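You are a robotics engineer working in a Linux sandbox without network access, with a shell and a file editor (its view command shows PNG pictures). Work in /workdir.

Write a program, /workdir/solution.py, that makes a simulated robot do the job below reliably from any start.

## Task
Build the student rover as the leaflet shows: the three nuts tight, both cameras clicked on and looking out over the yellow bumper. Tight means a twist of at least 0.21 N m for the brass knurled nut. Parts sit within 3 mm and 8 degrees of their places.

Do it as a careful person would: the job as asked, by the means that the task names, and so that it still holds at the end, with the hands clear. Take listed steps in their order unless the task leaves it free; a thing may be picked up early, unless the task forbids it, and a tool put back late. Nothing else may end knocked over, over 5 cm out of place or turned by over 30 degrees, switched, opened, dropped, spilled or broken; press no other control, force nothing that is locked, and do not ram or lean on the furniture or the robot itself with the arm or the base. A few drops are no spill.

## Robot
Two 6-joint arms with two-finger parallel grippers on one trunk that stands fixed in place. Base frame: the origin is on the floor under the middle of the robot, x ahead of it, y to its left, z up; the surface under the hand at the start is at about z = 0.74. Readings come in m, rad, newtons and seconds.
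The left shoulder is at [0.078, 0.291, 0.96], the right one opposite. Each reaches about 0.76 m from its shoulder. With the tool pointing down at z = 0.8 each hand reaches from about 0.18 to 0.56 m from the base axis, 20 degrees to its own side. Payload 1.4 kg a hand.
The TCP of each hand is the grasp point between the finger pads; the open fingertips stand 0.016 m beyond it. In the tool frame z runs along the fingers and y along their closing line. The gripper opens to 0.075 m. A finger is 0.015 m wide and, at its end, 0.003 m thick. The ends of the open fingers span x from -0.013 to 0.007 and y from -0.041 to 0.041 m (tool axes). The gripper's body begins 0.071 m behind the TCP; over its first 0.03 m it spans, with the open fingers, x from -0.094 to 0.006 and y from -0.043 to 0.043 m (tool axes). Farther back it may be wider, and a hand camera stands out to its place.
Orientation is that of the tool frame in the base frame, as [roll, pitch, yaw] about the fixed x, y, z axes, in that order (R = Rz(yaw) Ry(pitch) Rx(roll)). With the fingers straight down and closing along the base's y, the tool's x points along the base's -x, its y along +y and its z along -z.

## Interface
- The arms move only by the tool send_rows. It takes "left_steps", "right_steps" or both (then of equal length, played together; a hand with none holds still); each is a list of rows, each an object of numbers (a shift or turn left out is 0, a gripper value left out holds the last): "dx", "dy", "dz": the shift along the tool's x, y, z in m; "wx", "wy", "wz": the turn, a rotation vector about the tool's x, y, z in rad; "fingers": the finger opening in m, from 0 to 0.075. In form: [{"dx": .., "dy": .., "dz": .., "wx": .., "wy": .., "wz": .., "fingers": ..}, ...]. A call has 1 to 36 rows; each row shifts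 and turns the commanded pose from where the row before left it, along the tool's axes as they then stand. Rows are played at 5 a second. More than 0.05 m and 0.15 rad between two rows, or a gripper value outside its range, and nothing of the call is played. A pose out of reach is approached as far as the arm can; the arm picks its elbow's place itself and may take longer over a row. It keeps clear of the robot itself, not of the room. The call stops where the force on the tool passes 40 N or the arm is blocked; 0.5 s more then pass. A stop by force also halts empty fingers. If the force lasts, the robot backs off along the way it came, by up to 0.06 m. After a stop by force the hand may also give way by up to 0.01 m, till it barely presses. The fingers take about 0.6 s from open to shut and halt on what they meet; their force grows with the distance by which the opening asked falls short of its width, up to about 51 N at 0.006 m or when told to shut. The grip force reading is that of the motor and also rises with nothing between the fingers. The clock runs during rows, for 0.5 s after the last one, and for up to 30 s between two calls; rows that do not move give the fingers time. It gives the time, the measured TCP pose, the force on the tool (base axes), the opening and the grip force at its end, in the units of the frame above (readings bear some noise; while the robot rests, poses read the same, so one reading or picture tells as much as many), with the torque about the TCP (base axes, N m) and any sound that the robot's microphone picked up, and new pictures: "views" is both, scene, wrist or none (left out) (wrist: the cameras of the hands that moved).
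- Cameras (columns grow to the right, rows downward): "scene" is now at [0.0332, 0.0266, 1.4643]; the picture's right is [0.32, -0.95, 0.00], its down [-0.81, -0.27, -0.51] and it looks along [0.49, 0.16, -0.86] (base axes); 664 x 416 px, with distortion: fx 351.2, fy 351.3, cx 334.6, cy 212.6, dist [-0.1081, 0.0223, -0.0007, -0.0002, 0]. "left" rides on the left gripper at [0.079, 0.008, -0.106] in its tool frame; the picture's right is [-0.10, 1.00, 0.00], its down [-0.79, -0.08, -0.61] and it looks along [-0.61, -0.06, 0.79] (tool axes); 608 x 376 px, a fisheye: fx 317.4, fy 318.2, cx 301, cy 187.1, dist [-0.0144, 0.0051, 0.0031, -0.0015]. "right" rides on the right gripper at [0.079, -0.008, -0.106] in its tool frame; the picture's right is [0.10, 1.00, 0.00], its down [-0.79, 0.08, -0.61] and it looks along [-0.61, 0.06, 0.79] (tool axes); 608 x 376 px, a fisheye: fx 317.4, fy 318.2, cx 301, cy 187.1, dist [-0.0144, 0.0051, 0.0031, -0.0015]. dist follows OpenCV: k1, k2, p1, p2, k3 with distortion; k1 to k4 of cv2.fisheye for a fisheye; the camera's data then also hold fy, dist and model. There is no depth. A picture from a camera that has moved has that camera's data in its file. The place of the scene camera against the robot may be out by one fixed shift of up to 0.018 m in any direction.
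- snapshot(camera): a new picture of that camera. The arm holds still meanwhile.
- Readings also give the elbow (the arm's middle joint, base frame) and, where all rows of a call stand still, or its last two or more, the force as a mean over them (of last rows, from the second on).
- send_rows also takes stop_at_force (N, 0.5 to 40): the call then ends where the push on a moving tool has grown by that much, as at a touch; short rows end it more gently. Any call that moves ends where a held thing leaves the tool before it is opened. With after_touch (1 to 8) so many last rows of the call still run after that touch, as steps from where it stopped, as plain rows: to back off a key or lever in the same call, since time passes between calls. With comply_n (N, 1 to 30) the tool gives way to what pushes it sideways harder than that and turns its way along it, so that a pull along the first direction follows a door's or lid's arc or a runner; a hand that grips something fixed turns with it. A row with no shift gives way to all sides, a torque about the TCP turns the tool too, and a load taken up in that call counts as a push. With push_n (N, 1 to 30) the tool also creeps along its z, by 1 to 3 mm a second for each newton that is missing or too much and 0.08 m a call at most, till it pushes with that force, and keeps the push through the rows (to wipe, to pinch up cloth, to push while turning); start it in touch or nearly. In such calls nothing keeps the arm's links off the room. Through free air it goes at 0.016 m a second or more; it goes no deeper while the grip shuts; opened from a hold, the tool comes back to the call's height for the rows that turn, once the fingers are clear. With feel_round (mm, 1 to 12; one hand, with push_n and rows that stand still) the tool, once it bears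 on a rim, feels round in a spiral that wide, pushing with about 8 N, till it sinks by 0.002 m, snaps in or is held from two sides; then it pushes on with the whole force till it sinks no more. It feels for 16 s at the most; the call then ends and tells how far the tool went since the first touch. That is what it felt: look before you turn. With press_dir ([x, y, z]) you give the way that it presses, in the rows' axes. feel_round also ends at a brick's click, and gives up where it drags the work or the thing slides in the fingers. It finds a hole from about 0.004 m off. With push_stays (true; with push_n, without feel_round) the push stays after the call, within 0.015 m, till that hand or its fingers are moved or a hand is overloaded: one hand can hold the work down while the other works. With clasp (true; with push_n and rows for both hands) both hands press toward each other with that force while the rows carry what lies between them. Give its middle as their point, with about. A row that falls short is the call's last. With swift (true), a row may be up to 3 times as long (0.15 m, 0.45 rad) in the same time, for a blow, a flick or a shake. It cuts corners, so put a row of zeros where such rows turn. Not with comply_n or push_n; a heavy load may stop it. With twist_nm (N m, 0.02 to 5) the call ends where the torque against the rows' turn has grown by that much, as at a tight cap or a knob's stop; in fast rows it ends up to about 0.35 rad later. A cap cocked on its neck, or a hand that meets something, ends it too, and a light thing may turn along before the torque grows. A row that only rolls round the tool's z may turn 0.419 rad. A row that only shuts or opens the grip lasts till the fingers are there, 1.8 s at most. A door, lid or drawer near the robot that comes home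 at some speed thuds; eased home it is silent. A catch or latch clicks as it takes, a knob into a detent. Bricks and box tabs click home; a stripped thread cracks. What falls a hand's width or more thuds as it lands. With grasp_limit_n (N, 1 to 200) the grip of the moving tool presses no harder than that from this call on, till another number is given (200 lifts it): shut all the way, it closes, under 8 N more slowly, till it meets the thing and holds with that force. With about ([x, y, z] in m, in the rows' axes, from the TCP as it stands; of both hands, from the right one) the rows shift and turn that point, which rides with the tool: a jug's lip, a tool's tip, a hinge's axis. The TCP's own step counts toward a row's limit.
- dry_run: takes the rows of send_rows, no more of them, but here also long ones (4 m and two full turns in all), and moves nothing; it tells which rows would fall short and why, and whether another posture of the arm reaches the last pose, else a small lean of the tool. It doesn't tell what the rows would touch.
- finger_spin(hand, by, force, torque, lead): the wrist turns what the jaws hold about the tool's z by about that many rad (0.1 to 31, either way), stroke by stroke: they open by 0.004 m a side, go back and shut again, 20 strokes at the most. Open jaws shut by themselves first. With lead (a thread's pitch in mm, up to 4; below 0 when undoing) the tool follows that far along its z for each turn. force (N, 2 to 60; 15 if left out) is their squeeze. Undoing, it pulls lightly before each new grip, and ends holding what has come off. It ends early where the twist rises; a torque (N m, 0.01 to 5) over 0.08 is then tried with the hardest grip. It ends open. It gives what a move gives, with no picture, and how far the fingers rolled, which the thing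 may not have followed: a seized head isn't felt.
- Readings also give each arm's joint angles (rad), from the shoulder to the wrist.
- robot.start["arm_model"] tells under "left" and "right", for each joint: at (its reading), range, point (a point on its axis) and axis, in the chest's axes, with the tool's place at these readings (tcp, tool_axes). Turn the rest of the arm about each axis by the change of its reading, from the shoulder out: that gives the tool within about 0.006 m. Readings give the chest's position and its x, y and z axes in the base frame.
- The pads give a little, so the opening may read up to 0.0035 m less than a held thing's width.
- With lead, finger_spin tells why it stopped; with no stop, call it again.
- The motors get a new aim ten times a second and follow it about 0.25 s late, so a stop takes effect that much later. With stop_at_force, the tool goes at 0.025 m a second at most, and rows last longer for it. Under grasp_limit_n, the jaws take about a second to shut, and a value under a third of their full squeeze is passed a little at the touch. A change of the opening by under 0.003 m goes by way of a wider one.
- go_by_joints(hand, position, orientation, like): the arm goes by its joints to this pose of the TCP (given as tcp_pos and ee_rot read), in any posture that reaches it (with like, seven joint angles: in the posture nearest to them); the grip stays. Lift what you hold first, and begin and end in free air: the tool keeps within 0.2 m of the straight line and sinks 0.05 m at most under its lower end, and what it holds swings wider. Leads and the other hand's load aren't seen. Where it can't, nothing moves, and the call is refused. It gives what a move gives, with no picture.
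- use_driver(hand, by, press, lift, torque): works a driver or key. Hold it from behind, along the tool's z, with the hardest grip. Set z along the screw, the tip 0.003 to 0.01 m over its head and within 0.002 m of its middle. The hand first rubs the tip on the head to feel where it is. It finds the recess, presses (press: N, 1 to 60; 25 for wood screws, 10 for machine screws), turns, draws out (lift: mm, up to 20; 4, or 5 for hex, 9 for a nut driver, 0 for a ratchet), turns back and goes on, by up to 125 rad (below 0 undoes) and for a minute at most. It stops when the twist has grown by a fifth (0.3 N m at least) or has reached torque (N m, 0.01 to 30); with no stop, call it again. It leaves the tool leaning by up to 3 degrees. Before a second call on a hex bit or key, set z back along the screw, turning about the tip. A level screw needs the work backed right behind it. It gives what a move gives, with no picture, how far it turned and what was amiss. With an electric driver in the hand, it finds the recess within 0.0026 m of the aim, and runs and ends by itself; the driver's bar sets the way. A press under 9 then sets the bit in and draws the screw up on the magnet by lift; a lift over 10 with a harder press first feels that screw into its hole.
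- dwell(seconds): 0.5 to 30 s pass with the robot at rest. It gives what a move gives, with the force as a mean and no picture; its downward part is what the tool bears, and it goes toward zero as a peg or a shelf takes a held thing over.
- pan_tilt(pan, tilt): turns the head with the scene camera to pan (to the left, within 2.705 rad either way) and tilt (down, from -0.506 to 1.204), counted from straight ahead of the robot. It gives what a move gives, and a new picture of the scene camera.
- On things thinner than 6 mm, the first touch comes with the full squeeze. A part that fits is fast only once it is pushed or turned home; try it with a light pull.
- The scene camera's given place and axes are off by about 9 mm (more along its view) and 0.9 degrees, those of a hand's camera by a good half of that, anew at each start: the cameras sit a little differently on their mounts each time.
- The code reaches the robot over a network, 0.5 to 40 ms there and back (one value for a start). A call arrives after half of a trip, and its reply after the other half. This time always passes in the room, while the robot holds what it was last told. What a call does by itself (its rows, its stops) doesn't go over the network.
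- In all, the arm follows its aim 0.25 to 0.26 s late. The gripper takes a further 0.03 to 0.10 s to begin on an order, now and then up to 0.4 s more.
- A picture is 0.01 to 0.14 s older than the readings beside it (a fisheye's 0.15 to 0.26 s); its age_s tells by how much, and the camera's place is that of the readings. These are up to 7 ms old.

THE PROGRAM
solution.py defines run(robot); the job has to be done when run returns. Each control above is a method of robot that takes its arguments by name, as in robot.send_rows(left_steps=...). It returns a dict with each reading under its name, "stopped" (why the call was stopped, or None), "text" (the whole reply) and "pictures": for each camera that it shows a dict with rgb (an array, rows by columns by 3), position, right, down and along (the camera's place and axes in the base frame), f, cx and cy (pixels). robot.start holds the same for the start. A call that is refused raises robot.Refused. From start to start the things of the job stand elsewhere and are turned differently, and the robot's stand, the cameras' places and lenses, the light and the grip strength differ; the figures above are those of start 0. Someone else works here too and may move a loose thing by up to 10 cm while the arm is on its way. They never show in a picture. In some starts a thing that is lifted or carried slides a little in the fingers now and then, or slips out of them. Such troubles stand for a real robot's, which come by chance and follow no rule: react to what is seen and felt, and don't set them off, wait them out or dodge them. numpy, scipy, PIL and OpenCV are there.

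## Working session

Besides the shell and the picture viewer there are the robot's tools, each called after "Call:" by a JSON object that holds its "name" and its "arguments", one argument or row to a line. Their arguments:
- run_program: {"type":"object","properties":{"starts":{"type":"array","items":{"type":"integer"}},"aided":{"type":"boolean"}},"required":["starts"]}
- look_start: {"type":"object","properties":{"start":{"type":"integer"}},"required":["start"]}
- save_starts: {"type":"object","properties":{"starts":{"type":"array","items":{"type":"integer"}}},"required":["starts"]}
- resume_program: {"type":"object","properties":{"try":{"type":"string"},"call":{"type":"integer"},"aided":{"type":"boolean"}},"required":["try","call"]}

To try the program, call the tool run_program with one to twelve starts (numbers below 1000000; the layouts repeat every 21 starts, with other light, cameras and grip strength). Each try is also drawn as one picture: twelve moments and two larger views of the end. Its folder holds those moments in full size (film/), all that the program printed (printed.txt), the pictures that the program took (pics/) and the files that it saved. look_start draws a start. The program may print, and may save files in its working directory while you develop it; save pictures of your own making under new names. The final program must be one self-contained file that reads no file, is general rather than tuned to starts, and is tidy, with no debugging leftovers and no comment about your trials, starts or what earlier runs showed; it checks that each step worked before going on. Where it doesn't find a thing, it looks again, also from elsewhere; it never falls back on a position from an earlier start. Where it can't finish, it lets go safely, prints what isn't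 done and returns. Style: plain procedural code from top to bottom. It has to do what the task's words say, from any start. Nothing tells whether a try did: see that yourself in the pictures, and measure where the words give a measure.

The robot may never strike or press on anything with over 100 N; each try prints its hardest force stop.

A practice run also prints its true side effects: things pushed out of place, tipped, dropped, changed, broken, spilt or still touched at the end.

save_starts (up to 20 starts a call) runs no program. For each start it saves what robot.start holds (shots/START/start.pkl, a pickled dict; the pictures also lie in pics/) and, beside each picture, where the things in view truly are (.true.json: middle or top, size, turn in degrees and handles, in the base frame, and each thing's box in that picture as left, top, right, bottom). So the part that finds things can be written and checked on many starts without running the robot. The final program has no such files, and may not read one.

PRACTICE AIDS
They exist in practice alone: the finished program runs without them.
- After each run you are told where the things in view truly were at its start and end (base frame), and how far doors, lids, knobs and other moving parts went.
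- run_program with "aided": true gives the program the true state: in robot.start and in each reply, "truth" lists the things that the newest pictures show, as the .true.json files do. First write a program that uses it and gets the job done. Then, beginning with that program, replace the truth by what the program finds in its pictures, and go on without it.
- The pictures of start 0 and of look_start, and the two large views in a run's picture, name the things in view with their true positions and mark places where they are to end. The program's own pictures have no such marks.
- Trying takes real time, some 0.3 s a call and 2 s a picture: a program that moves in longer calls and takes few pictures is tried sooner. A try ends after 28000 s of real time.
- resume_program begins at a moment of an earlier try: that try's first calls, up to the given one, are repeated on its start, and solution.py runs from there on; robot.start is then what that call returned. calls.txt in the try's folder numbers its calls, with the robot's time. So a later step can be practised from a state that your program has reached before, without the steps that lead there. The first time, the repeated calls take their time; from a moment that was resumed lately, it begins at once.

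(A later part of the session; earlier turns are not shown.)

```bash
cd /workdir && cat src/d_see.py
```

```text
# ---------------------------------------------------------------- where things are

POSE, PARENT = {}, {}  # each frame's pose in its parent frame; without a parent, in the robot's base frame


def kind_of(name):
    return name.split('#')[0]


def chain(name):
    return [] if name is None else [name] + chain(PARENT.get(name))


def place(name):
    return np.eye(4) if name is None else place(PARENT.get(name)) @ POSE[name]


def attach(name, parent, T=None):
    """Let a thing ride on another frame, at T or else where it is now."""
    POSE[name] = inv(place(parent)) @ place(name) if T is None else T
    PARENT[name] = parent


def things(root=None):
    """Every thing with a shape, or those that ride on root."""
    return [name for name in POSE if kind_of(name) in MODEL and (root is None or root in chain(name))]


def loose_things():
    return [name for name in things() if PARENT.get(name) is None]


def within(*spreads):
    """Information matrix for these spreads: mm along, then degrees about x, y and z."""
    return np.diag((np.repeat(spreads, 6 // len(spreads)) * np.repeat([MM, pi / 180], 3)) ** -2.)


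def flat(mm, deg):
    return within(mm, mm, .02, .01, .01, deg)


# ---------------------------------------------------------------- fitting edges

def project(view, X):
    k = view['dist']
    if view['model'] == 'fisheye':
        r = np.hypot(X[..., 0], X[..., 1]) + 1e-12
        angle = np.arctan2(r, X[..., 2])
        s = np.minimum(angle, 1.3) ** 2
        scale = angle * (1 + s * (k[0] + s * (k[1] + s * (k[2] + s * k[3])))) / r
        x, y = X[..., 0] * scale, X[..., 1] * scale
    else:
        a, b = X[..., 0] / X[..., 2], X[..., 1] / X[..., 2]
        s = a * a + b * b
        scale = 1 + s * (k[0] + s * (k[1] + s * k[4]))
        x = a * scale + 2 * k[2] * a * b + k[3] * (s + 2 * a * a)
        y = b * scale + 2 * k[3] * a * b + k[2] * (s + 2 * b * b)
    return np.stack([view['f'] * x + view['cx'], view['fy'] * y + view['cy']], -1)


def as_view(picture, camera):
    smooth = cv2.GaussianBlur(np.asarray(picture['rgb'], np.float32), (0, 0), .6)
    strip = cv2.blur(smooth, (1, 4))[::4]
    grain = max(1.0, np.median(norm(strip[:, 2:] - strip[:, :-2], axis=2)))
    return dict(picture, frame=camera + ' camera', smooth=smooth, grain=grain)


def in_picture(view, X, uv):
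    rows, columns = view['smooth'].shape[:2]
    return (uv > 4).all(-1) & (uv < (columns - 5, rows - 5)).all(-1) & (X[..., 2] > .53 * norm(X, axis=-1))


def hidden(view, X, names):
    """Which of the points X (camera frame) lie behind one of the named things."""
    out, far = np.zeros(len(X), bool), norm(X, axis=1)
    camera = place(view['frame'])
    for name in names:
        T = inv(place(name)) @ camera
        eye, ways = T[:3, 3], X @ T[:3, :3].T
        if name == view['frame'].replace('camera', 'stalk'):
            continue
        for body in MODEL[kind_of(name)]:
            if 'planes' not in body:
                continue
            middle = body['middle'] - eye
            near = np.flatnonzero(~out & (middle @ middle - (ways @ middle / far) ** 2 < (body['radius'] + .002) ** 2))
            if len(near):
                rate = ways[near] @ body['planes'][:, :3].T
                room = -.1 * MM - body['planes'][:, :3] @ eye - body['planes'][:, 3]
                t = room / np.where(np.abs(rate) < 1e-12, 1e-12, rate)
                out[near] |= np.maximum(np.where(rate < 0, t, 0).max(1), 0) < np.where(rate >= 0, t, 1).min(1).clip(max=1)
    return out


def edges(view, names):
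    """Points along those edges of the named things that the view should show, or None."""
    to_camera, found = inv(place(view['frame'])), []
    for name in names:
        T = to_camera @ place(name)
        for body in MODEL[kind_of(name)]:
            if not body['weight']:
                continue
            V = carry(T, body['points'])
            ahead = V.mean(0) / norm(V.mean(0))
            if ahead[2] < .2 or (V @ ahead).min() < .01:
                continue
            if 'planes' in body:
                spread = (V / (V @ ahead)[:, None])[:, :2].astype(np.float32)
                V = V[cv2.convexHull(spread, returnPoints=False)[:, 0]]
            uv = project(view, V)
            step, hop = np.roll(V, -1, 0) - V, np.roll(uv, -1, 0) - uv
            sense = np.sign(np.sum(uv[:, 0] * hop[:, 1] - uv[:, 1] * hop[:, 0]))
            run = np.append(0, np.cumsum(norm(hop, axis=1) + 1e-9))
            count = max(6, int(run[-1] / 3))
            at = np.interp((np.arange(count) + .5) * run[-1] / count, run, np.arange(len(run)))
            i = at.astype(int)
            found.append((V[i] + step[i] * (at - i)[:, None], sense * step[i], np.tile(body['tone'], (count, 1)),
                          np.full(count, body['weight']), np.full(count, name)))
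    if not found:
        return None
    E = dict(zip(('X', 'along', 'tone', 'weight', 'owner'), map(np.concatenate, zip(*found))))
    E['uv'] = project(view, E['X'])
    way = project(view, E['X'] + E['along'] * 1e-3) - E['uv']
    E['normal'] = way[:, ::-1] * (1, -1) / (norm(way, axis=1)[:, None] + 1e-18)
    keep = np.flatnonzero(in_picture(view, E['X'], E['uv']))
    keep = keep[~hidden(view, E['X'][keep], things())]
    return {key: column[keep] for key, column in E.items()} if len(keep) else None


def match(view, E, reach):
    """Where along each point's normal the picture has edges of the right tone, and how clear they are (0 to 1)."""
    offsets = np.arange(-reach - 3, reach + 3.1, .5)
    n, profile = E['normal'][:, None], 0
    for aside in (-1, 0, 1):
        at = (E['uv'][:, None] + n * offsets[:, None] + aside * n[..., ::-1] * (1, -1)).astype(np.float32)
        profile = profile + cv2.remap(view['smooth'], at, None, cv2.INTER_CUBIC, borderMode=cv2.BORDER_REPLICATE) / 3
    own = profile[:, :-4] - profile[:, 4:]
    drop, count = own.copy(), np.ones((len(own), 1, 1), np.float32)
    for step in (1, -1):
        joined = (norm(np.roll(E['uv'], step, 0) - E['uv'], axis=1) < 4) & (norm(np.roll(n, step, 0) - n, axis=2)[:, 0] < .7)
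        drop[joined] += np.roll(own, step, 0)[joined]
        count[joined] += 1
    drop /= count
    contrast = norm(drop, axis=2)
    strength = np.where(E['tone'].any(1)[:, None], np.einsum('ndc,nc->nd', drop, E['tone']).clip(0), contrast)
    a, b, c = strength[:, :-2], strength[:, 1:-1], strength[:, 2:]
    peak = (b > a) & (b >= c) & (b > view['grain']) & (b > .25 * cv2.dilate(contrast, np.ones((1, 11)))[:, 1:-1])
    clear = peak * (.6 * b ** 2 / (b ** 2 + (2 * view['grain']) ** 2) + .45 * b / (b + 20))
    where = offsets[3:-3] + .25 * peak * (a - c) / np.minimum(a - 2 * b + c, -1e-6)
    where -= .6 * (own.sum(2) / (profile[:, :-4] + profile[:, 4:]).sum(2).clip(1))[:, 1:-1]  # light bleeds into dark
    best = np.argsort(-clear, axis=1)[:, :2 + int(reach / 5)]
    return np.take_along_axis(where, best, 1), np.take_along_axis(clear, best, 1)


def slopes(view, E, frames):
    """How each edge point moves along its normal, in pixels, per twist of each frame."""
    g = np.stack([np.sum((project(view, E['X'] + d) - E['uv']) * E['normal'], 1) for d in np.eye(3) * 1e-6], 1) * 1e6
    J, owners = np.zeros((len(g), 6 * len(frames))), np.unique(E['owner'])
    for k, frame in enumerate(frames):
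        sign = np.isin(E['owner'], [name for name in owners if frame in chain(name)]) - 1. * (frame in chain(view['frame']))
        if sign.any():
            T = inv(place(frame)) @ place(view['frame'])
            local = g @ T[:3, :3].T
            J[:, 6 * k:6 * k + 6] = np.c_[local, np.cross(carry(T, E['X']), local)] * sign[:, None]
    return J


def fit(views, names, free, guesses=40, centres=None):
    """Move the frames in free {frame: information on its pose} till the edges of the named things fit the views.

    Many guesses are tried at first, so that no edge is taken for its neighbour. Returns the frames' covariance.
    """
    centres = {**{frame: POSE[frame] for frame in free}, **(centres or {})}
    info = block_diag(*free.values())
    H, scatter = info[None], np.linalg.cholesky(np.linalg.inv(info))
    for stage, count in enumerate((guesses, guesses // 4, 1, 1)):
        seen = [(view, E) for view, E in ((view, edges(view, names)) for view in views) if E]
        if not seen or not count:
            continue
        J = np.vstack([slopes(view, E, free) for view, E in seen])
        blur = np.concatenate([np.hypot(.55, .15 * MM * view['f'] / norm(E['X'], axis=1)) for view, E in seen])
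        weight = np.concatenate([E['weight'] for _, E in seen]) * .27 / blur
        off = np.concatenate([twist(inv(centres[frame]) @ POSE[frame]) for frame in free])
        x = np.random.default_rng(stage).normal(size=(count, len(off))) @ scatter.T
        x *= np.linspace(0, 1, count)[:, None] ** .5 * (.4 if stage else 1.7)
        reach = int(np.clip(np.percentile(np.abs(x @ J.T), 97) + 3, 3, 36))
        where, clear = map(np.vstack, zip(*(match(view, E, reach) for view, E in seen)))
        for width in (max(4, reach / 4), 3, 2, 1.5, 1, 1) if count > 1 else (1.5, 1, 1):
            miss = np.float32(where - (x @ J.T)[..., None])
            near = np.float32(clear) * np.exp(-.5 * (miss / np.float32(width * blur[:, None])).clip(-9, 9) ** 2)
            miss, near = np.take_along_axis(miss, near.argmax(2)[..., None], 2)[..., 0], near.max(2)
            score = near @ weight - .5 * np.sum((x + off) @ info * (x + off), 1)
            w = near * weight / (width * blur ** 2)
            H = (J.T * w[:, None]) @ J + info
            x = x + np.linalg.solve(H, ((w * miss) @ J - (x + off) @ info)[..., None])[..., 0]
        for frame, step in zip(free, x[score.argmax()].reshape(-1, 6)):
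            POSE[frame] = POSE[frame] @ untwist(step)
    return np.linalg.inv(H[0])


def tally(views, names):
    """How many of the things' edge points the views confirm, and how many they should show."""
    confirmed, expected = 0, 0
    for view in views:
        E = edges(view, names)
        if E:
            where, clear = match(view, E, 2)
            blur = np.hypot(.8, .25 * MM * view['f'] / norm(E['X'], axis=1))
            confirmed += E['weight'] @ (clear * np.exp(-.5 * (where / blur[:, None]) ** 2)).max(1)
            expected += E['weight'].sum()
    return confirmed, expected


def agreement(views, names):
    confirmed, expected = tally(views, names)
    return confirmed / (expected + 3)


def evidence(views, names):
    """Above zero, the views speak for the things being where they are thought to be; below zero, against it."""
    confirmed, expected = tally(views, names)
    return confirmed - .38 * expected


def sightings(view, names, span):
    """The likeliest shifts of the things across the picture, within span pixels, as turns about the camera."""
    E = edges(view, names)
    if not E:
        return []
    soft = cv2.GaussianBlur(view['smooth'], (0, 0), .8)
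    slope = [np.pad(cv2.Sobel(soft, -1, dx, 1 - dx) / 4, ((span, span), (span, span), (0, 0))) for dx in (1, 0)]
    size = 2 * span + 1
    score = np.zeros((size, size), np.float32)
    for i in range(0, len(E['uv']), 1 + len(E['uv']) // 300):
        (u, v), (nx, ny), tone = E['uv'][i].round().astype(int), np.float32(E['normal'][i]), np.float32(E['tone'][i])
        gx, gy = (g[v:v + size, u:u + size] for g in slope)
        across, along = gx * nx + gy * ny, gx * ny - gy * nx
        if tone.any():
            s = (-across @ tone - np.abs(along @ tone)).clip(0) ** 2
        else:
            s = ((across ** 2 - 3 * along ** 2) @ np.ones(3, np.float32)).clip(0)
        score += E['weight'][i] * s / (s + (2 * view['grain']) ** 2)
    score = cv2.GaussianBlur(score, (0, 0), 1)
    v, u = np.nonzero((score == cv2.dilate(score, np.ones((7, 7)))) & (score > .7 * score.max()))
    middle = E['X'].mean(0)
    rate = (project(view, middle + np.cross(np.eye(3) * 1e-4, middle)) - project(view, middle)).T * 1e4
    return [untwist(np.r_[0, 0, 0, np.linalg.pinv(rate) @ (u[i] - span, v[i] - span)]) for i in np.argsort(-score[v, u])[:4]]


# ---------------------------------------------------------------- searching the table

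CELL = 2.5 * MM


def tints(rgb, table):
    """Brightness and hue against the table's colour."""
    ratio = (np.asarray(rgb) / table).clip(0, 1.6)
    return np.float32((ratio - 1) @ np.array([(.33, .33, .33), (1.8, -1.8, 0), (-.7, -.7, 1.4)]).T)


def stamp(names, eye, middle, half):
    """The things in their colours, as the eye sees them against the table round middle; the last layer is a mask."""
    image = np.zeros((2 * half + 1, 2 * half + 1, 4), np.float32)
    for name in names:
        T = place(name)
        for body in MODEL[kind_of(name)]:
            if body['colour']:
                V = carry(T, body['points']) - eye
                cast = eye[:2] + V[:, :2] * (TABLE - eye[2]) / V[:, 2:].clip(max=-.005)
                outline = np.int32(((cast - middle) / CELL + half) * 16)
                if 'planes' in body:
                    areas = (cv2.convexHull(outline), .75), (cv2.convexHull(outline[V[:, 2] > V[:, 2].max() - .004]), 1)
                else:
                    areas = [(outline, 1)] * (cv2.contourArea(outline, True) > 0)
                for area, light in areas:
                    cv2.fillPoly(image, [area], tints(np.multiply(body['colour'], light), BEIGE).tolist() + [1], shift=4)
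    return image


def table_map(view, middle, half, known):
    """The tints of the table round middle as from straight above, less shade and the known things."""
    camera = place(view['frame'])
    X = carry(inv(camera), level(np.mgrid[.27:.7:.006, -.18:.62:.006].reshape(2, -1).T, TABLE))
    u, v = project(view, X[in_picture(view, X, project(view, X))]).astype(int).T
    colours = np.vstack([view['smooth'][v, u], BEIGE])
    table = np.median(colours[colours.sum(1) >= .75 * np.percentile(colours.sum(1), 80)], axis=0)
    cells = (np.mgrid[-half:half + 1, -half:half + 1].T * CELL).reshape(-1, 2)
    X = carry(inv(camera), level(cells + middle, TABLE)).reshape(2 * half + 1, -1, 3)
    uv = project(view, X)
    seen = in_picture(view, X, uv) * (1 - stamp(known, camera[:3, 3], middle, half)[..., 3])
    rgb = cv2.remap(view['smooth'], np.float32(uv), None, cv2.INTER_LINEAR)
    image = tints(rgb, table)
    bare = seen * (np.abs(image) < (.4, .15, .1)).all(2)
    shade = cv2.GaussianBlur(image[..., 0] * bare, (0, 0), 9) / (cv2.GaussianBlur(bare, (0, 0), 9) + .05)
    return tints(rgb, table * (1 + shade[..., None])) * seen[..., None]


def search(view, name, spots, radius, rests):
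    """Poses on the table, within radius of the spots, where the view has the thing's colours; the best first."""
    eye, kind, before = place(view['frame'])[:3, 3], kind_of(name), POSE[name]
    half, found = int((norm(SKIN[kind], axis=1).max() + .03) / CELL), []
    size = half + int(radius / CELL)
    for spot in spots:
        image = table_map(view, spot, size, [other for other in things() if name not in chain(other)])
        energy = (image ** 2).sum(2)
        for rest in rests:
            for yaw in [0] if kind in ROUND and abs(rest[2, 2]) > .9 else range(-180, 180, 12):
                POSE[name] = standing(*spot, yaw) @ rest
                layers = stamp(things(name), eye, spot, half)
                pattern, mask = cv2.GaussianBlur(layers[..., :3], (0, 0), .7), cv2.dilate(layers[..., 3], np.ones((9, 9)))
                score = 2 * cv2.matchTemplate(image, pattern, cv2.TM_CCORR) / (
                    cv2.matchTemplate(energy, mask, cv2.TM_CCORR) + (pattern ** 2).sum() + 1e-3)
                _, top, _, at = cv2.minMaxLoc(score)
                x, y = spot + (np.array(at) + half - size) * CELL
                found.append((top - .06 * (abs(yaw) > 90) - 3 * max(0, x - .62), standing(x, y, yaw) @ rest))
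    POSE[name] = before
    return sorted(found, key=lambda one: -one[0])


def find(view, name, spots, radius, rests=(np.eye(4),)):
    """Put the thing where it best fits the view, if it is seen anywhere near the spots."""
    before, tried, best = POSE[name], [], (1.1, None)
    for colour, T in search(view, name, spots, radius, rests):
        if len(tried) == 8 or colour < max(.4, best[0] - 1):
            break
        if all(norm(gap(T, other)[:3]) > .015 or norm(gap(T, other)[3:]) > .1 for other in tried):
            tried.append(T)
            POSE[name] = T
            fit([view], things(name), {name: flat(4, 5)}, 20)
            best = max(best, (colour + agreement([view], things(name)), POSE[name]), key=lambda one: one[0])
    POSE[name] = before if best[1] is None else best[1]
    return best[1] is not None
```

```bash
cd /workdir && cat src/e_move.py src/f_look.py
```

```text
# ---------------------------------------------------------------- moving
# The joints stick, so the arms are steered joint by joint, with each command leading its joint by the friction.

LIVE = {}  # the robot, and its newest readings
AIM = {}  # the joint angles that each arm was last told
LEAD = {hand: np.outer((-1, 1), (3.5, 22, 15, 15, 11, 10)) * 1e-3 for hand in HANDS}  # going down, going up
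USUAL_KICK = np.array([(16, 46, 28, 22, 15, 13), (13, 34, 24, 16, 17, 13)]) * 1e-3  # a pulse that just frees a joint
KICK = {hand: USUAL_KICK.copy() for hand in HANDS}
DRIFT = {hand: np.zeros(6) for hand in HANDS}  # where the tool was last seen, against the arm model
HEARD = []  # the sounds that the microphone picked up
OPEN = 0.075


def read_tool(hand):
    return pose(Rotation.from_euler('xyz', LIVE[hand + '_ee_rot']).as_matrix(), LIVE[hand + '_tcp_pos'])


def joints(hand):
    return solve(hand, read_tool(hand))


def opening(hand):
    return LIVE[hand + '_width']


def held(hand):
    return next((name for name in things(hand) if kind_of(name) in PARTS), None)


def take_in(reply):
    """Note the readings; return the pictures as views."""
    LIVE.update(reply)
    HEARD.extend(row for row in reply.get('text', '').split('\n') if any(w in row for w in ('sound', 'click', 'heard', 'thud', 'crack')))
    for hand in HANDS:
        POSE[hand] = moved(tool_at(hand, joints(hand)), DRIFT[hand])
        for side, sign in (('+', 1), ('-', -1)):
            attach(f'finger{side}#{hand}', hand, shift(y=sign * opening(hand) / 2 / MM))
    return [as_view(picture, camera) for camera, picture in (reply.get('pictures') or {}).items()]


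def snap(camera):
    return as_view(LIVE['robot'].snapshot(camera=camera)['pictures'][camera], camera)


def check_stop(hand):
    if LIVE['stopped'] or 'out of reach' in LIVE['text']:
        AIM[hand] = joints(hand)
        raise Trouble(f'the {hand} arm stopped: {LIVE["stopped"] or "out of reach"}')


def play(hand, aims, fingers=None, rest=0, **options):
    """Command these joint angles in turn, then stand still for some rows."""
    rows, T = [], links(hand, AIM[hand])[0]
    for aim in aims:
        x = gap(T, links(hand, aim)[0])
        for q in np.linspace(AIM[hand], aim, 2 + int(max(norm(x[:3]) / .045, norm(x[3:]) / .14)))[1:]:
            T, before = links(hand, q)[0], T
            rows.append(dict(zip(('dx', 'dy', 'dz', 'wx', 'wy', 'wz'), twist(inv(before) @ T).tolist())))
        AIM[hand] = aim
    rows += [{} for _ in range(rest)]
    if fingers is not None:
        rows[0]['fingers'] = float(np.clip(fingers, 0, OPEN))
    for first in range(0, len(rows), 36):
        take_in(LIVE['robot'].send_rows(**{hand + '_steps': rows[first:first + 36]}, **options))
        check_stop(hand)


def settle(hand):
    """Tell the arm its aim outright, since many small steps add up to an error."""
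    T = links(hand, AIM[hand])[0]
    try:
        take_in(LIVE['robot'].go_by_joints(hand=hand, position=T[:3, 3].tolist(), like=LIVE[hand + '_joint angles'],
                                           orientation=Rotation.from_matrix(T[:3, :3]).as_euler('xyz').tolist()))
    except LIVE['robot'].Refused:
        note('REFUSED')
        play(hand, [], rest=1)
    check_stop(hand)


def slack(hand):
    """The aim at which the arm stays where it is and gives way alike to all sides."""
    return joints(hand) + LEAD[hand].mean(0)


def steer(hand, path, free_air=True, **options):
    """Make the joints follow a path; in free air, learn their friction from where they end."""
    last, travel, aims = joints(hand), np.zeros(6), []
    for q in path:
        step = np.where(np.abs(q - last) > .002, q - last, 0)
        last, travel = last + step, np.where(step * travel < 0, step, travel + step)
        aims.append(q + np.choose(np.sign(travel).astype(int) + 1, (LEAD[hand][0], LEAD[hand].mean(0), LEAD[hand][1])))
    play(hand, aims, **options)
    if free_air:
        for j in np.flatnonzero(np.abs(travel) > .04):
            LEAD[hand][int(travel[j] > 0), j] += .12 * np.clip(path[-1][j] - joints(hand)[j], -.012, .012)


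def reach_for(hand, T, exact=True):
    return joints_for(hand, moved(T, -DRIFT[hand]), exact)


def raised(T, height):
    return pose(None, (0, 0, height)) @ T


def eased(length):
    """Shares of a way that is so many rows long, slowing down at the end."""
    steps = np.r_[.6, np.ones(int(length)), .5, .25]
    return np.cumsum(steps) / steps.sum()


def line(hand, A, B, pace=.02):
    x = gap(A, B)
    path = [reach_for(hand, moved(A, x * share)) for share in eased(max(norm(x[:3]), .25 * norm(x[3:])) / pace)]
    if min(map(leeway, path)) < 0:
        raise Trouble(f'the {hand} arm cannot reach {B[:3, 3].round(3)}')
    return path


def slide(hand, T, pace=.02, **options):
    steer(hand, line(hand, POSE[hand], T, pace), **options)


def press(hand, point, force):
    """Push down at point with this many newtons for a moment, the joints staying where they are."""
    _, places, axes = links(hand, joints(hand))
    point = carry(read_tool(hand) @ inv(POSE[hand]), point)
    aim = slack(hand) - np.cross(axes, point - places)[:, 2] * force / STIFFNESS
    ramp = list(np.linspace(slack(hand), aim.clip(LOW, HIGH), 4))
    try:
        play(hand, ramp[1:] + ramp[-1:] + ramp[::-1], rest=2)
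    except Trouble:
        note('press stop', LIVE['stopped'])
        if 'blocked' not in str(LIVE['stopped']):
            raise


def trim(hand, goal, point, tolerance, tries=4, loose_shoulder=0.0):
    """Tap the joints toward the angles goal, till the tool is within tolerance (mm, degrees) at point."""
    for count in range(tries):
        q = joints(hand)
        _, places, axes = links(hand, q)
        J = np.vstack([np.cross(axes, point - places).T, axes.T])
        spread = np.linalg.inv(within(*tolerance)) + np.outer(J[:, 1], J[:, 1]) * loose_shoulder ** 2
        W = J.T @ np.linalg.solve(spread, J)
        best = (goal - q) @ W @ (goal - q) - 1, None
        for used in itertools.chain(*(itertools.combinations(range(6), n) for n in range(1, 7))):
            used, step = list(used), np.zeros(6)
            noise = W.diagonal()[used] * np.array([1, 2, 1.5, 1, 1, 1])[used] ** 2
            step[used] = np.linalg.solve(W[np.ix_(used, used)] + np.diag(noise) * .15 ** 2, W[used] @ (goal - q))
            left = goal - q - step
            cost = left @ W @ left + noise @ (.0005 ** 2 + (.15 * step[used]) ** 2)
            best = min(best, (cost, step), key=lambda one: one[0])
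        step = best[1]
        if step is None:
            return count
        way, rest = (step > 0).astype(int), slack(hand)
        gain = np.array([.6, .8, .7, .5, .45, .5])
        play(hand, [rest, rest + np.sign(step) * KICK[hand][way, range(6)] + step / gain, rest + step])
        short = (step - joints(hand) + q) * np.sign(step)
        KICK[hand][way, range(6)] += np.clip(.4 * short / gain / (1 + np.abs(step) / .01), -.004, .002)
        KICK[hand] = KICK[hand].clip(.7 * USUAL_KICK, 1.25 * USUAL_KICK)
    return tries


# ---------------------------------------------------------------- keeping clear

TRUNK = .165, .92  # the robot keeps its hands beyond this x or above this z


def obstacles(hand, but=()):
    return np.vstack([carry(place(name), SKIN[kind_of(name)]) for name in things()
                      if hand not in chain(name) and name not in but])


def hand_points(hand, width):
    """The hand's surface in the tool's axes, less the very ends of the fingers."""
    points = np.vstack([SKIN['finger+'][::2] + (0, width / 2, 0), SKIN['finger-'][::2] - (0, width / 2, 0),
                        SKIN['palm'][::2], SKIN[hand + ' stalk'][::2]])
    return points[points[:, 2] < 4 * MM]


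def clearance(tree, T, points):
    points = carry(T, points)
    trunk = np.maximum(points[:, 0] - TRUNK[0], points[:, 2] - TRUNK[1])
    return min(tree.query(points, distance_upper_bound=.03)[0].min(), points[:, 2].min() - TABLE, trunk.min(), .03)


def overhead(hand, T, height):
    """Joint angles with the tool over T at this height, drawn in and pitched up as far as the arm needs."""
    out = T[:3, 3] - FOOT[hand]
    out = np.append(out[:2], 0) / norm(out[:2])
    for step in range(30):
        x = np.r_[(0, 0, height - T[2, 3]) - out * .006 * step, np.cross(out, (0, 0, 1)) * .012 * step]
        q = reach_for(hand, moved(T, x), exact=False)
        if leeway(q) > .02 and q[2] > .6:
            break
    return q.clip(LOW + .02, HIGH - .02)


def travel(hand, T, **options):
    """Go up, across and down to T, as high as it takes to keep clear."""
    tree, points, load = cKDTree(obstacles(hand)), hand_points(hand, OPEN)[::3], held(hand)
    if load:
        points = np.vstack([points, carry(POSE[load], SKIN[kind_of(load)][::1 + len(SKIN[kind_of(load)]) // 500])])
    start, best = POSE[hand], (-1, None)
    ends = [(end[:3, 3], clearance(tree, end, points)) for end in (start, T)]
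    DRIFT[hand] = DRIFT[hand] * (norm(gap(start, T)[:3]) < .08)
    if leeway(reach_for(hand, T)) < 0:
        raise Trouble(f'the {hand} arm cannot reach {T[:3, 3].round(3)}')
    for height in np.arange(min(start[2, 3], T[2, 3], 1.1), 1.17, .035):
        corners = [joints(hand)] + [overhead(hand, start, z) for z in np.arange(height, start[2, 3] + .001, -.04)[::-1]]
        corners += [overhead(hand, T, z) for z in np.arange(height, T[2, 3] + .001, -.04)] + [reach_for(hand, T)]
        hops = [gap(links(hand, a)[0], links(hand, b)[0]) for a, b in zip(corners, corners[1:])]
        run = np.cumsum([0] + [max(norm(x[:3]) / .035, norm(x[3:]) / .11) + 1e-6 for x in hops])
        path = np.array([np.interp(eased(run[-1]) * run[-1], run, column) for column in np.array(corners).T]).T
        margin = 1
        for q in np.vstack([path, (path[1:] + path[:-1]) / 2]):
            at = tool_at(hand, q)
            needed = min([.025] + [.6 * free + .25 * norm(at[:3, 3] - end) for end, free in ends])
            margin = min(margin, clearance(tree, at, points) - needed + .003)
            if margin < best[0]:
                break
        best = max(best, (margin, path), key=lambda one: one[0])
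        if margin >= 0:
            break
    steer(hand, best[1], rest=1, **options)
    settle(hand)


def park(hand):
    T = standing(.44, .44, 0, 1.12) @ pointing(20, 50) if hand == 'left' else standing(.45, -.4, 0, 1.12) @ pointing(-14, 50)
    if norm(gap(POSE[hand], T)[:3]) > .03:
        travel(hand, T)


# ---------------------------------------------------------------- looking and calibrating

SIGHTS = {hand: [] for hand in HANDS}  # joint readings, with where the tool was seen to be
TABLE_SPOTS = np.mgrid[.34:.7:.22, -.12:.7:.22].reshape(2, -1).T


def stated_pose(view):
    axes = np.array([view['right'], view['down'], view['along']]).T
    return pose(Rotation.from_matrix(axes).as_matrix(), view['position'])


def refit(views, names, frame, info, guesses):
    """Fit one frame, with more freedom if the views ask for it. Returns whether they did."""
    start, best = POSE[frame], (-1, None, 0)
    for level_, width in enumerate((1, 5)):
        if best[0] < .66 and (guesses or not level_):
            POSE[frame] = start
            fit(views, names, {frame: info / width ** 2}, guesses * width)
            confirmed, expected = tally(views, names)
            best = max(best, ((confirmed - 4 * level_) / (expected + 3) - .1 * level_, POSE[frame], level_),
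                       key=lambda one: one[0])
    POSE[frame] = best[1]
    return best[2] > 0


def measure(views, roots, loose=None, guesses=30):
    """Fit the hands that took the views, and the things on roots; loose gives more freedom to some frames."""
    loose, centres = loose or {}, dict(POSE)
    hands = {PARENT[view['frame']]: within(1, .25) for view in views}
    names = sorted({name for root in roots for name in things(root)})
    steady = [name for name in names if not set(chain(name)) & set(loose)]
    jobs = [([view], steady, hand, hands[hand] / 2, guesses) for view, hand in zip(views, hands)]
    for job in jobs + [(views, things(frame), frame, loose[frame], 2 * guesses) for frame in loose]:
        if refit(*job):
            note('WIDE', job[2], twist(inv(centres[job[2]]) @ POSE[job[2]]) * 1e3)
            centres[job[2]] = POSE[job[2]]
    fit(views, names, {**hands, **{root: flat(.7, .5) for root in roots if PARENT.get(root) is None}, **loose}, 0, centres)
    for hand in hands:
        DRIFT[hand] = gap(tool_at(hand, joints(hand)), POSE[hand])


def face_about(view, name):
    """Turn a thing's model round if the view shows its lenses or ports on the other side."""
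    before, proof = POSE[name], evidence([view], [name])
    if kind_of(name) in ('computer', 'black camera', 'white camera'):
        POSE[name] = before @ turn(z=180)
        note('face', name, proof, evidence([view], [name]))
        if evidence([view], [name]) > proof + 3:
            return True
    POSE[name] = before
    return False


def neighbours(hand, count=6):
    return sorted(loose_things(), key=lambda name: norm(gap(POSE[hand], POSE[name])[:2]) - .15 * (name == 'base'))[:count]


def calibrate(hand):
    """Fit the arm's offsets to all that its camera has seen."""
    sights = SIGHTS[hand][:6] + SIGHTS[hand][6:][-14:]
    angles = [q + SAG * weight_torque(hand, q) for q, _ in sights]
    usual = np.array([10, 12, 12, 50, 40, 50, 12, 10, 6]) * 1e-3

    def misses(x):
        offsets = x * usual
        gaps = [gap(pose(None, offsets[6:]) @ links(hand, q + offsets[:6])[0], T) for q, (_, T) in zip(angles, sights)]
        return np.append(gaps / np.repeat([.001, .004], 3), x)

    BIAS[hand] = least_squares(misses, BIAS[hand] / usual, loss='soft_l1', f_scale=2, max_nfev=8).x * usual
    DRIFT[hand] = gap(tool_at(hand, joints(hand)), POSE[hand])


def take_bearings(hand, T):
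    """Look from T and find from the things in view where the hand truly is."""
    travel(hand, tool_at(hand, overhead(hand, T, T[2, 3])))
    view, roots = snap(hand), loose_things()
    names = [name for root in roots for name in things(root)]
    before, camera, best = dict(POSE), place(view['frame']), (0, None)
    for roll in (0, 4, -4):
        POSE.update(before)
        POSE[hand] = camera @ turn(z=roll) @ inv(POSE[view['frame']])
        for swing in sightings(view, names, 40 if SIGHTS[hand] else 90):
            POSE.update(before)
            POSE[hand] = camera @ turn(z=roll) @ inv(swing) @ inv(POSE[view['frame']])
            fit([view], names, {hand: within(12, 12, 6, 2, 2, 2)}, 12)
            fit([view], things('base'), {hand: within(6, 1.4)}, 12)
            for root in roots[1:]:
                fit([view], things(root), {root: flat(4, 3)}, 24)
            fit([view], names, {hand: within(6, 1.4), **dict.fromkeys(roots, flat(4, 3)), 'base': flat(.7, .5)}, 0,
                {root: before[root] for root in roots})
            best = max(best, (agreement([view], names), dict(POSE)), key=lambda one: one[0])
            if best[0] > .6:
                break
        if best[0] > .6:
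            break
    POSE.update(best[1] if best[0] > .45 else before)
    DRIFT[hand] = np.zeros(6)
    if best[0] > .45:
        for root in roots:
            fit([view], things(root), {root: flat(4, 3)})
            face_about(view, root)
        if not SIGHTS['left']:
            correction = pose(None, gap(POSE[hand], before[hand])[:3] * (1, 1, 0))
            POSE.update({name: correction @ POSE[name] for name in roots + [hand, 'scene camera']})
        SIGHTS[hand].append((joints(hand), POSE[hand]))
        calibrate(hand)
    return best[0]


def survey(robot):
    """Park the arms, calibrate cameras and arms, and find every part."""
    LIVE['robot'] = robot
    views = take_in(robot.start)
    for hand in HANDS:
        AIM[hand] = joints(hand)
        attach('palm#' + hand, hand, np.eye(4))
        attach(hand + ' stalk', hand, np.eye(4))
        view = next(view for view in views if view['frame'] == hand + ' camera')
        attach(view['frame'], hand, inv(read_tool(hand)) @ stated_pose(view))
    for hand in HANDS:
        park(hand)
        play(hand, [], fingers=OPEN, rest=1)
        view = snap(hand)
        fit([view], ['finger+#' + hand, 'finger-#' + hand], {view['frame']: within(5, 5, 8, .5, .5, .5)}, 100)
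    scene = take_in(robot.pan_tilt(pan=.35, tilt=1.0))[0]
    POSE['scene camera'] = stated_pose(scene)
    for name in ('base', 'top deck', 'plywood deck', 'battery#0', 'battery#1', 'rack', 'crossbar', 'computer',
                 'black camera', 'nut#0', 'nut#1', 'nut#2', 'white camera'):
        POSE[name] = standing(0, 0)
        if name == 'rack':
            for i, y in enumerate((75, 25, -25)):
                attach(f'short post#{i}', name, shift(-26, y, 14))
                attach(f'long post#{i}', name, shift(26, y, 14))
            for i, x in enumerate((-26, 26)):
                attach(f'mast#{i}', name, shift(x, -75, 2))
        if not find(scene, name, TABLE_SPOTS, .115):
            raise Trouble(f'the {kind_of(name)} was not found')
    for hand, root, outlooks in (
            ('left', 'base', ((-40, 0, 1.0, -5, 15), (-60, 170, .98, 10, 15), (-30, -120, .98, -30, 30), (-90, -220, .9, -20, 20))),
            ('right', 'rack', ((-130, 0, .96, 40, 20), (-130, 110, 1.0, 70, 35), (-170, -40, .88, 10, 10)))):
        for x, y, z, yaw, pitch in outlooks:
            take_bearings(hand, standing(*POSE[root][:2, 3], 0, z) @ shift(x, y) @ pointing(yaw, pitch))
        park(hand)
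    fit([scene], [name for root in loose_things() for name in things(root)], {'scene camera': within(10, .7)})


def take_stock(missing=()):
    """Look at the table with the arms out of the way, and find again what is no longer in its place."""
    for hand in HANDS[::-1]:
        park(hand)
    scene, gone = snap('scene'), []
    for name in loose_things():
        before = POSE[name]
        fit([scene], things(name), {name: flat(1.5, 1)}, 12)
        if name in missing or evidence([scene], things(name)) < -1:
            gone.append((name, before))
            before = standing(0, 0)
        POSE[name] = before
    for name, before in gone:
        if not find(scene, name, [before[:2, 3]], .13) and not find(scene, name, TABLE_SPOTS, .115):
            raise Trouble(f'the {kind_of(name)} was not found')
        note('REFOUND', name, gap(before, POSE[name]) * 1e3)
```

```bash
cd /workdir && cat src/g_plan.py
```

```text
# ---------------------------------------------------------------- choosing grips

LOOSE, SQUARE, WIDE = (.5, .5, 1.5, 1.5, 1.5, 15), (.5, .5, 1.5, 1, 1, .5), (.5, .5, 1.5, .7, .7, .3)
# grips: where the pads go, the tool's headings there and the part's width
# entry: how high over its seat the part first meets the rover; tolerance: how well it is lined up there
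PARTS = {
    'short post': dict(grips=[((0, 0, 18), (0,), 15.6)], entry=116, tolerance=LOOSE),
    'long post': dict(grips=[((0, 0, 28), (0,), 15.6)], entry=70, tolerance=LOOSE),
    'mast': dict(grips=[((0, 0, 48), (0,), 12.6)], entry=12, tolerance=LOOSE),
    'nut': dict(grips=[((0, 0, 11), (0,), 27)], entry=8, tolerance=LOOSE),
    'battery': dict(grips=[((x, 0, 20), (0,), 34) for x in (-18, 0, 10, 18)] + [((0, 0, 20), (90,), 66)],
                    entry=11, tolerance=SQUARE),
    'computer': dict(grips=[((0, y, 20), (90, -90), 48) for y in (0, 15, -15)], entry=11, tolerance=SQUARE),
    'plywood deck': dict(grips=[((-7.8, 0, 14), (90, -90), 55)] + [((-7.8, y, 15), (0,), 3) for y in (38.9, -38.9)],
                         entry=76, tolerance=WIDE),
    'top deck': dict(grips=[((14, y, 15), range(-90, 91, 15), 20) for y in (40, -40)], entry=15, tolerance=WIDE),
    'black camera': dict(grips=[((0, 0, 17), (90, -90), 24)], entry=6.4, tolerance=SQUARE),
    'crossbar': dict(grips=[((0, y, 9), (90,), 20) for y in (0, 15, -15)] + [((0, 0, 22), range(-45, 46, 15), 8)],
                     entry=12, tolerance=SQUARE),
    'white camera': dict(grips=[((0, 0, 22), (0,), 44), ((0, 0, 22), (90, -90), 26)], entry=10,
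                         tolerance=(.5, .5, 1.5, 1.5, 1.5, 1.5))}
STEPS = (
    [(f'short post#{i}', shift(*RODS[i], 55)) for i in range(3)]
    + [('battery#0', shift(-12, 32, 55)), ('battery#1', shift(-12, -32, 55)), ('plywood deck', shift(z=95))]
    + [(f'long post#{i}', shift(*RODS[i], 101)) for i in range(3)]
    + [('computer', shift(-7.8, 0, 101)), ('top deck', shift(z=156))]
    + [(f'nut#{i}', shift(*RODS[i], 162)) for i in range(3)]
    + [('black camera', shift(-43.9, 0, 162)), ('mast#0', shift(14, -40, 164)), ('mast#1', shift(14, 40, 164)),
       ('crossbar', shift(14, 0, 246)), ('white camera', shift(14, 0, 259.5))])


def spins(kind, T):
    return [T @ turn(z=angle) for angle in range(0, 360, 10 if kind in ROUND else 180 if kind in ('battery', 'crossbar') else 360)]


def grips(kind):
    """Each way to hold a part: how awkward it is, the tool's pose in the part's frame, and the width."""
    for point, headings, width in PARTS[kind]['grips']:
        for yaw, pitch in itertools.product(headings, range(-40, 61, 5)):
            awkward = (pitch / 45) ** 2 + hypot(*point[:2]) / 40 + (width > 60) + 2 * (width < 10)
            yield awkward, shift(*point) @ pointing(yaw, pitch) @ shift(z=-10), width * MM


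def gape(width):
    return min(OPEN, width + .024)


def easiest(hand, tools, rise, tree, points):
    """The cost and the index of that tool pose which the arm holds with most ease and room, and can rise from."""
    costs, best = [], (np.inf, 0)
    for index, T in enumerate(tools):
        low = joints_for(hand, T, False)
        if leeway(low) > .08:
            margin = min(min(leeway(q), q[2] - .5) for q in (low, joints_for(hand, raised(T, rise), False)))
            if margin > .08:
                costs.append((3 * max(0, .35 - margin) + .5 * abs(low[4]) + .2 * abs(low[5]), index))
    for cost, index in sorted(costs):
        if cost < best[0]:
            free = clearance(tree, tools[index], points)
            if free > .0035:
                best = min(best, (cost + (.008 / free) ** 2, index), key=lambda one: one[0])
    return best


def surroundings(hand, name, goal):
    """What the hand must keep clear of as it puts the part at goal."""
    points = obstacles(hand, [name])
    return cKDTree(points[norm(points[:, :2] - goal[:2, 3], axis=1) > .006] if kind_of(name) in ROUND else points)


def sweep(hand, goal, grip, tree, sense):
    """By how many degrees the hand can swing round a nut at goal, to the left (sense 1) or to the right (-1)."""
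    points = hand_points(hand, .042)[::2]
    for angle in range(10, 200, 10):
        T = goal @ turn(z=sense * angle) @ grip
        q = joints_for(hand, T, False)
        if min(leeway(q), q[2] - .5) < .12 or clearance(tree, T, points) < .002:
            break
    return angle - 10


def way_to_put(hand, kind, goal, rise, grip, width, tree):
    """The cost of setting a part down at goal with this grip, and the part's pose there."""
    goals, drop = spins(kind, goal), .04 * (rise > .1)
    cost, index = easiest(hand, [raised(T, drop) @ grip for T in goals], rise - drop, tree, hand_points(hand, width + .005))
    if kind == 'nut' and cost < np.inf and goal[2, 3] > TABLE + .1:
        cost += (120 / (1 + sum(sweep(hand, goals[index], grip, tree, sense) for sense in (1, -1)))) ** 2
    return cost, goals[index]


def ways_to_put(hand, name, goal, rise):
    tree, ways = surroundings(hand, name, goal), []
    for awkward, grip, width in grips(kind_of(name)):
        cost, T = way_to_put(hand, kind_of(name), goal, rise, grip, width, tree)
        ways.append((awkward + cost, grip, width, T))
    return sorted(ways, key=lambda way: way[0])


def best_grip(hand, name, start, ways):
    """The best way to take the part from start: cost, the tool's pose, the width, and the part's poses at both ends."""
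    tree, starts, best = cKDTree(obstacles(hand, [name])), spins(kind_of(name), start), (np.inf,)
    for putting, grip, width, goal in ways:
        if putting < best[0]:
            cost, index = easiest(hand, [T @ grip for T in starts], .045, tree, hand_points(hand, gape(width)))
            if putting + cost < best[0]:
                best = putting + cost, grip, width, starts[index], goal
    return best
```

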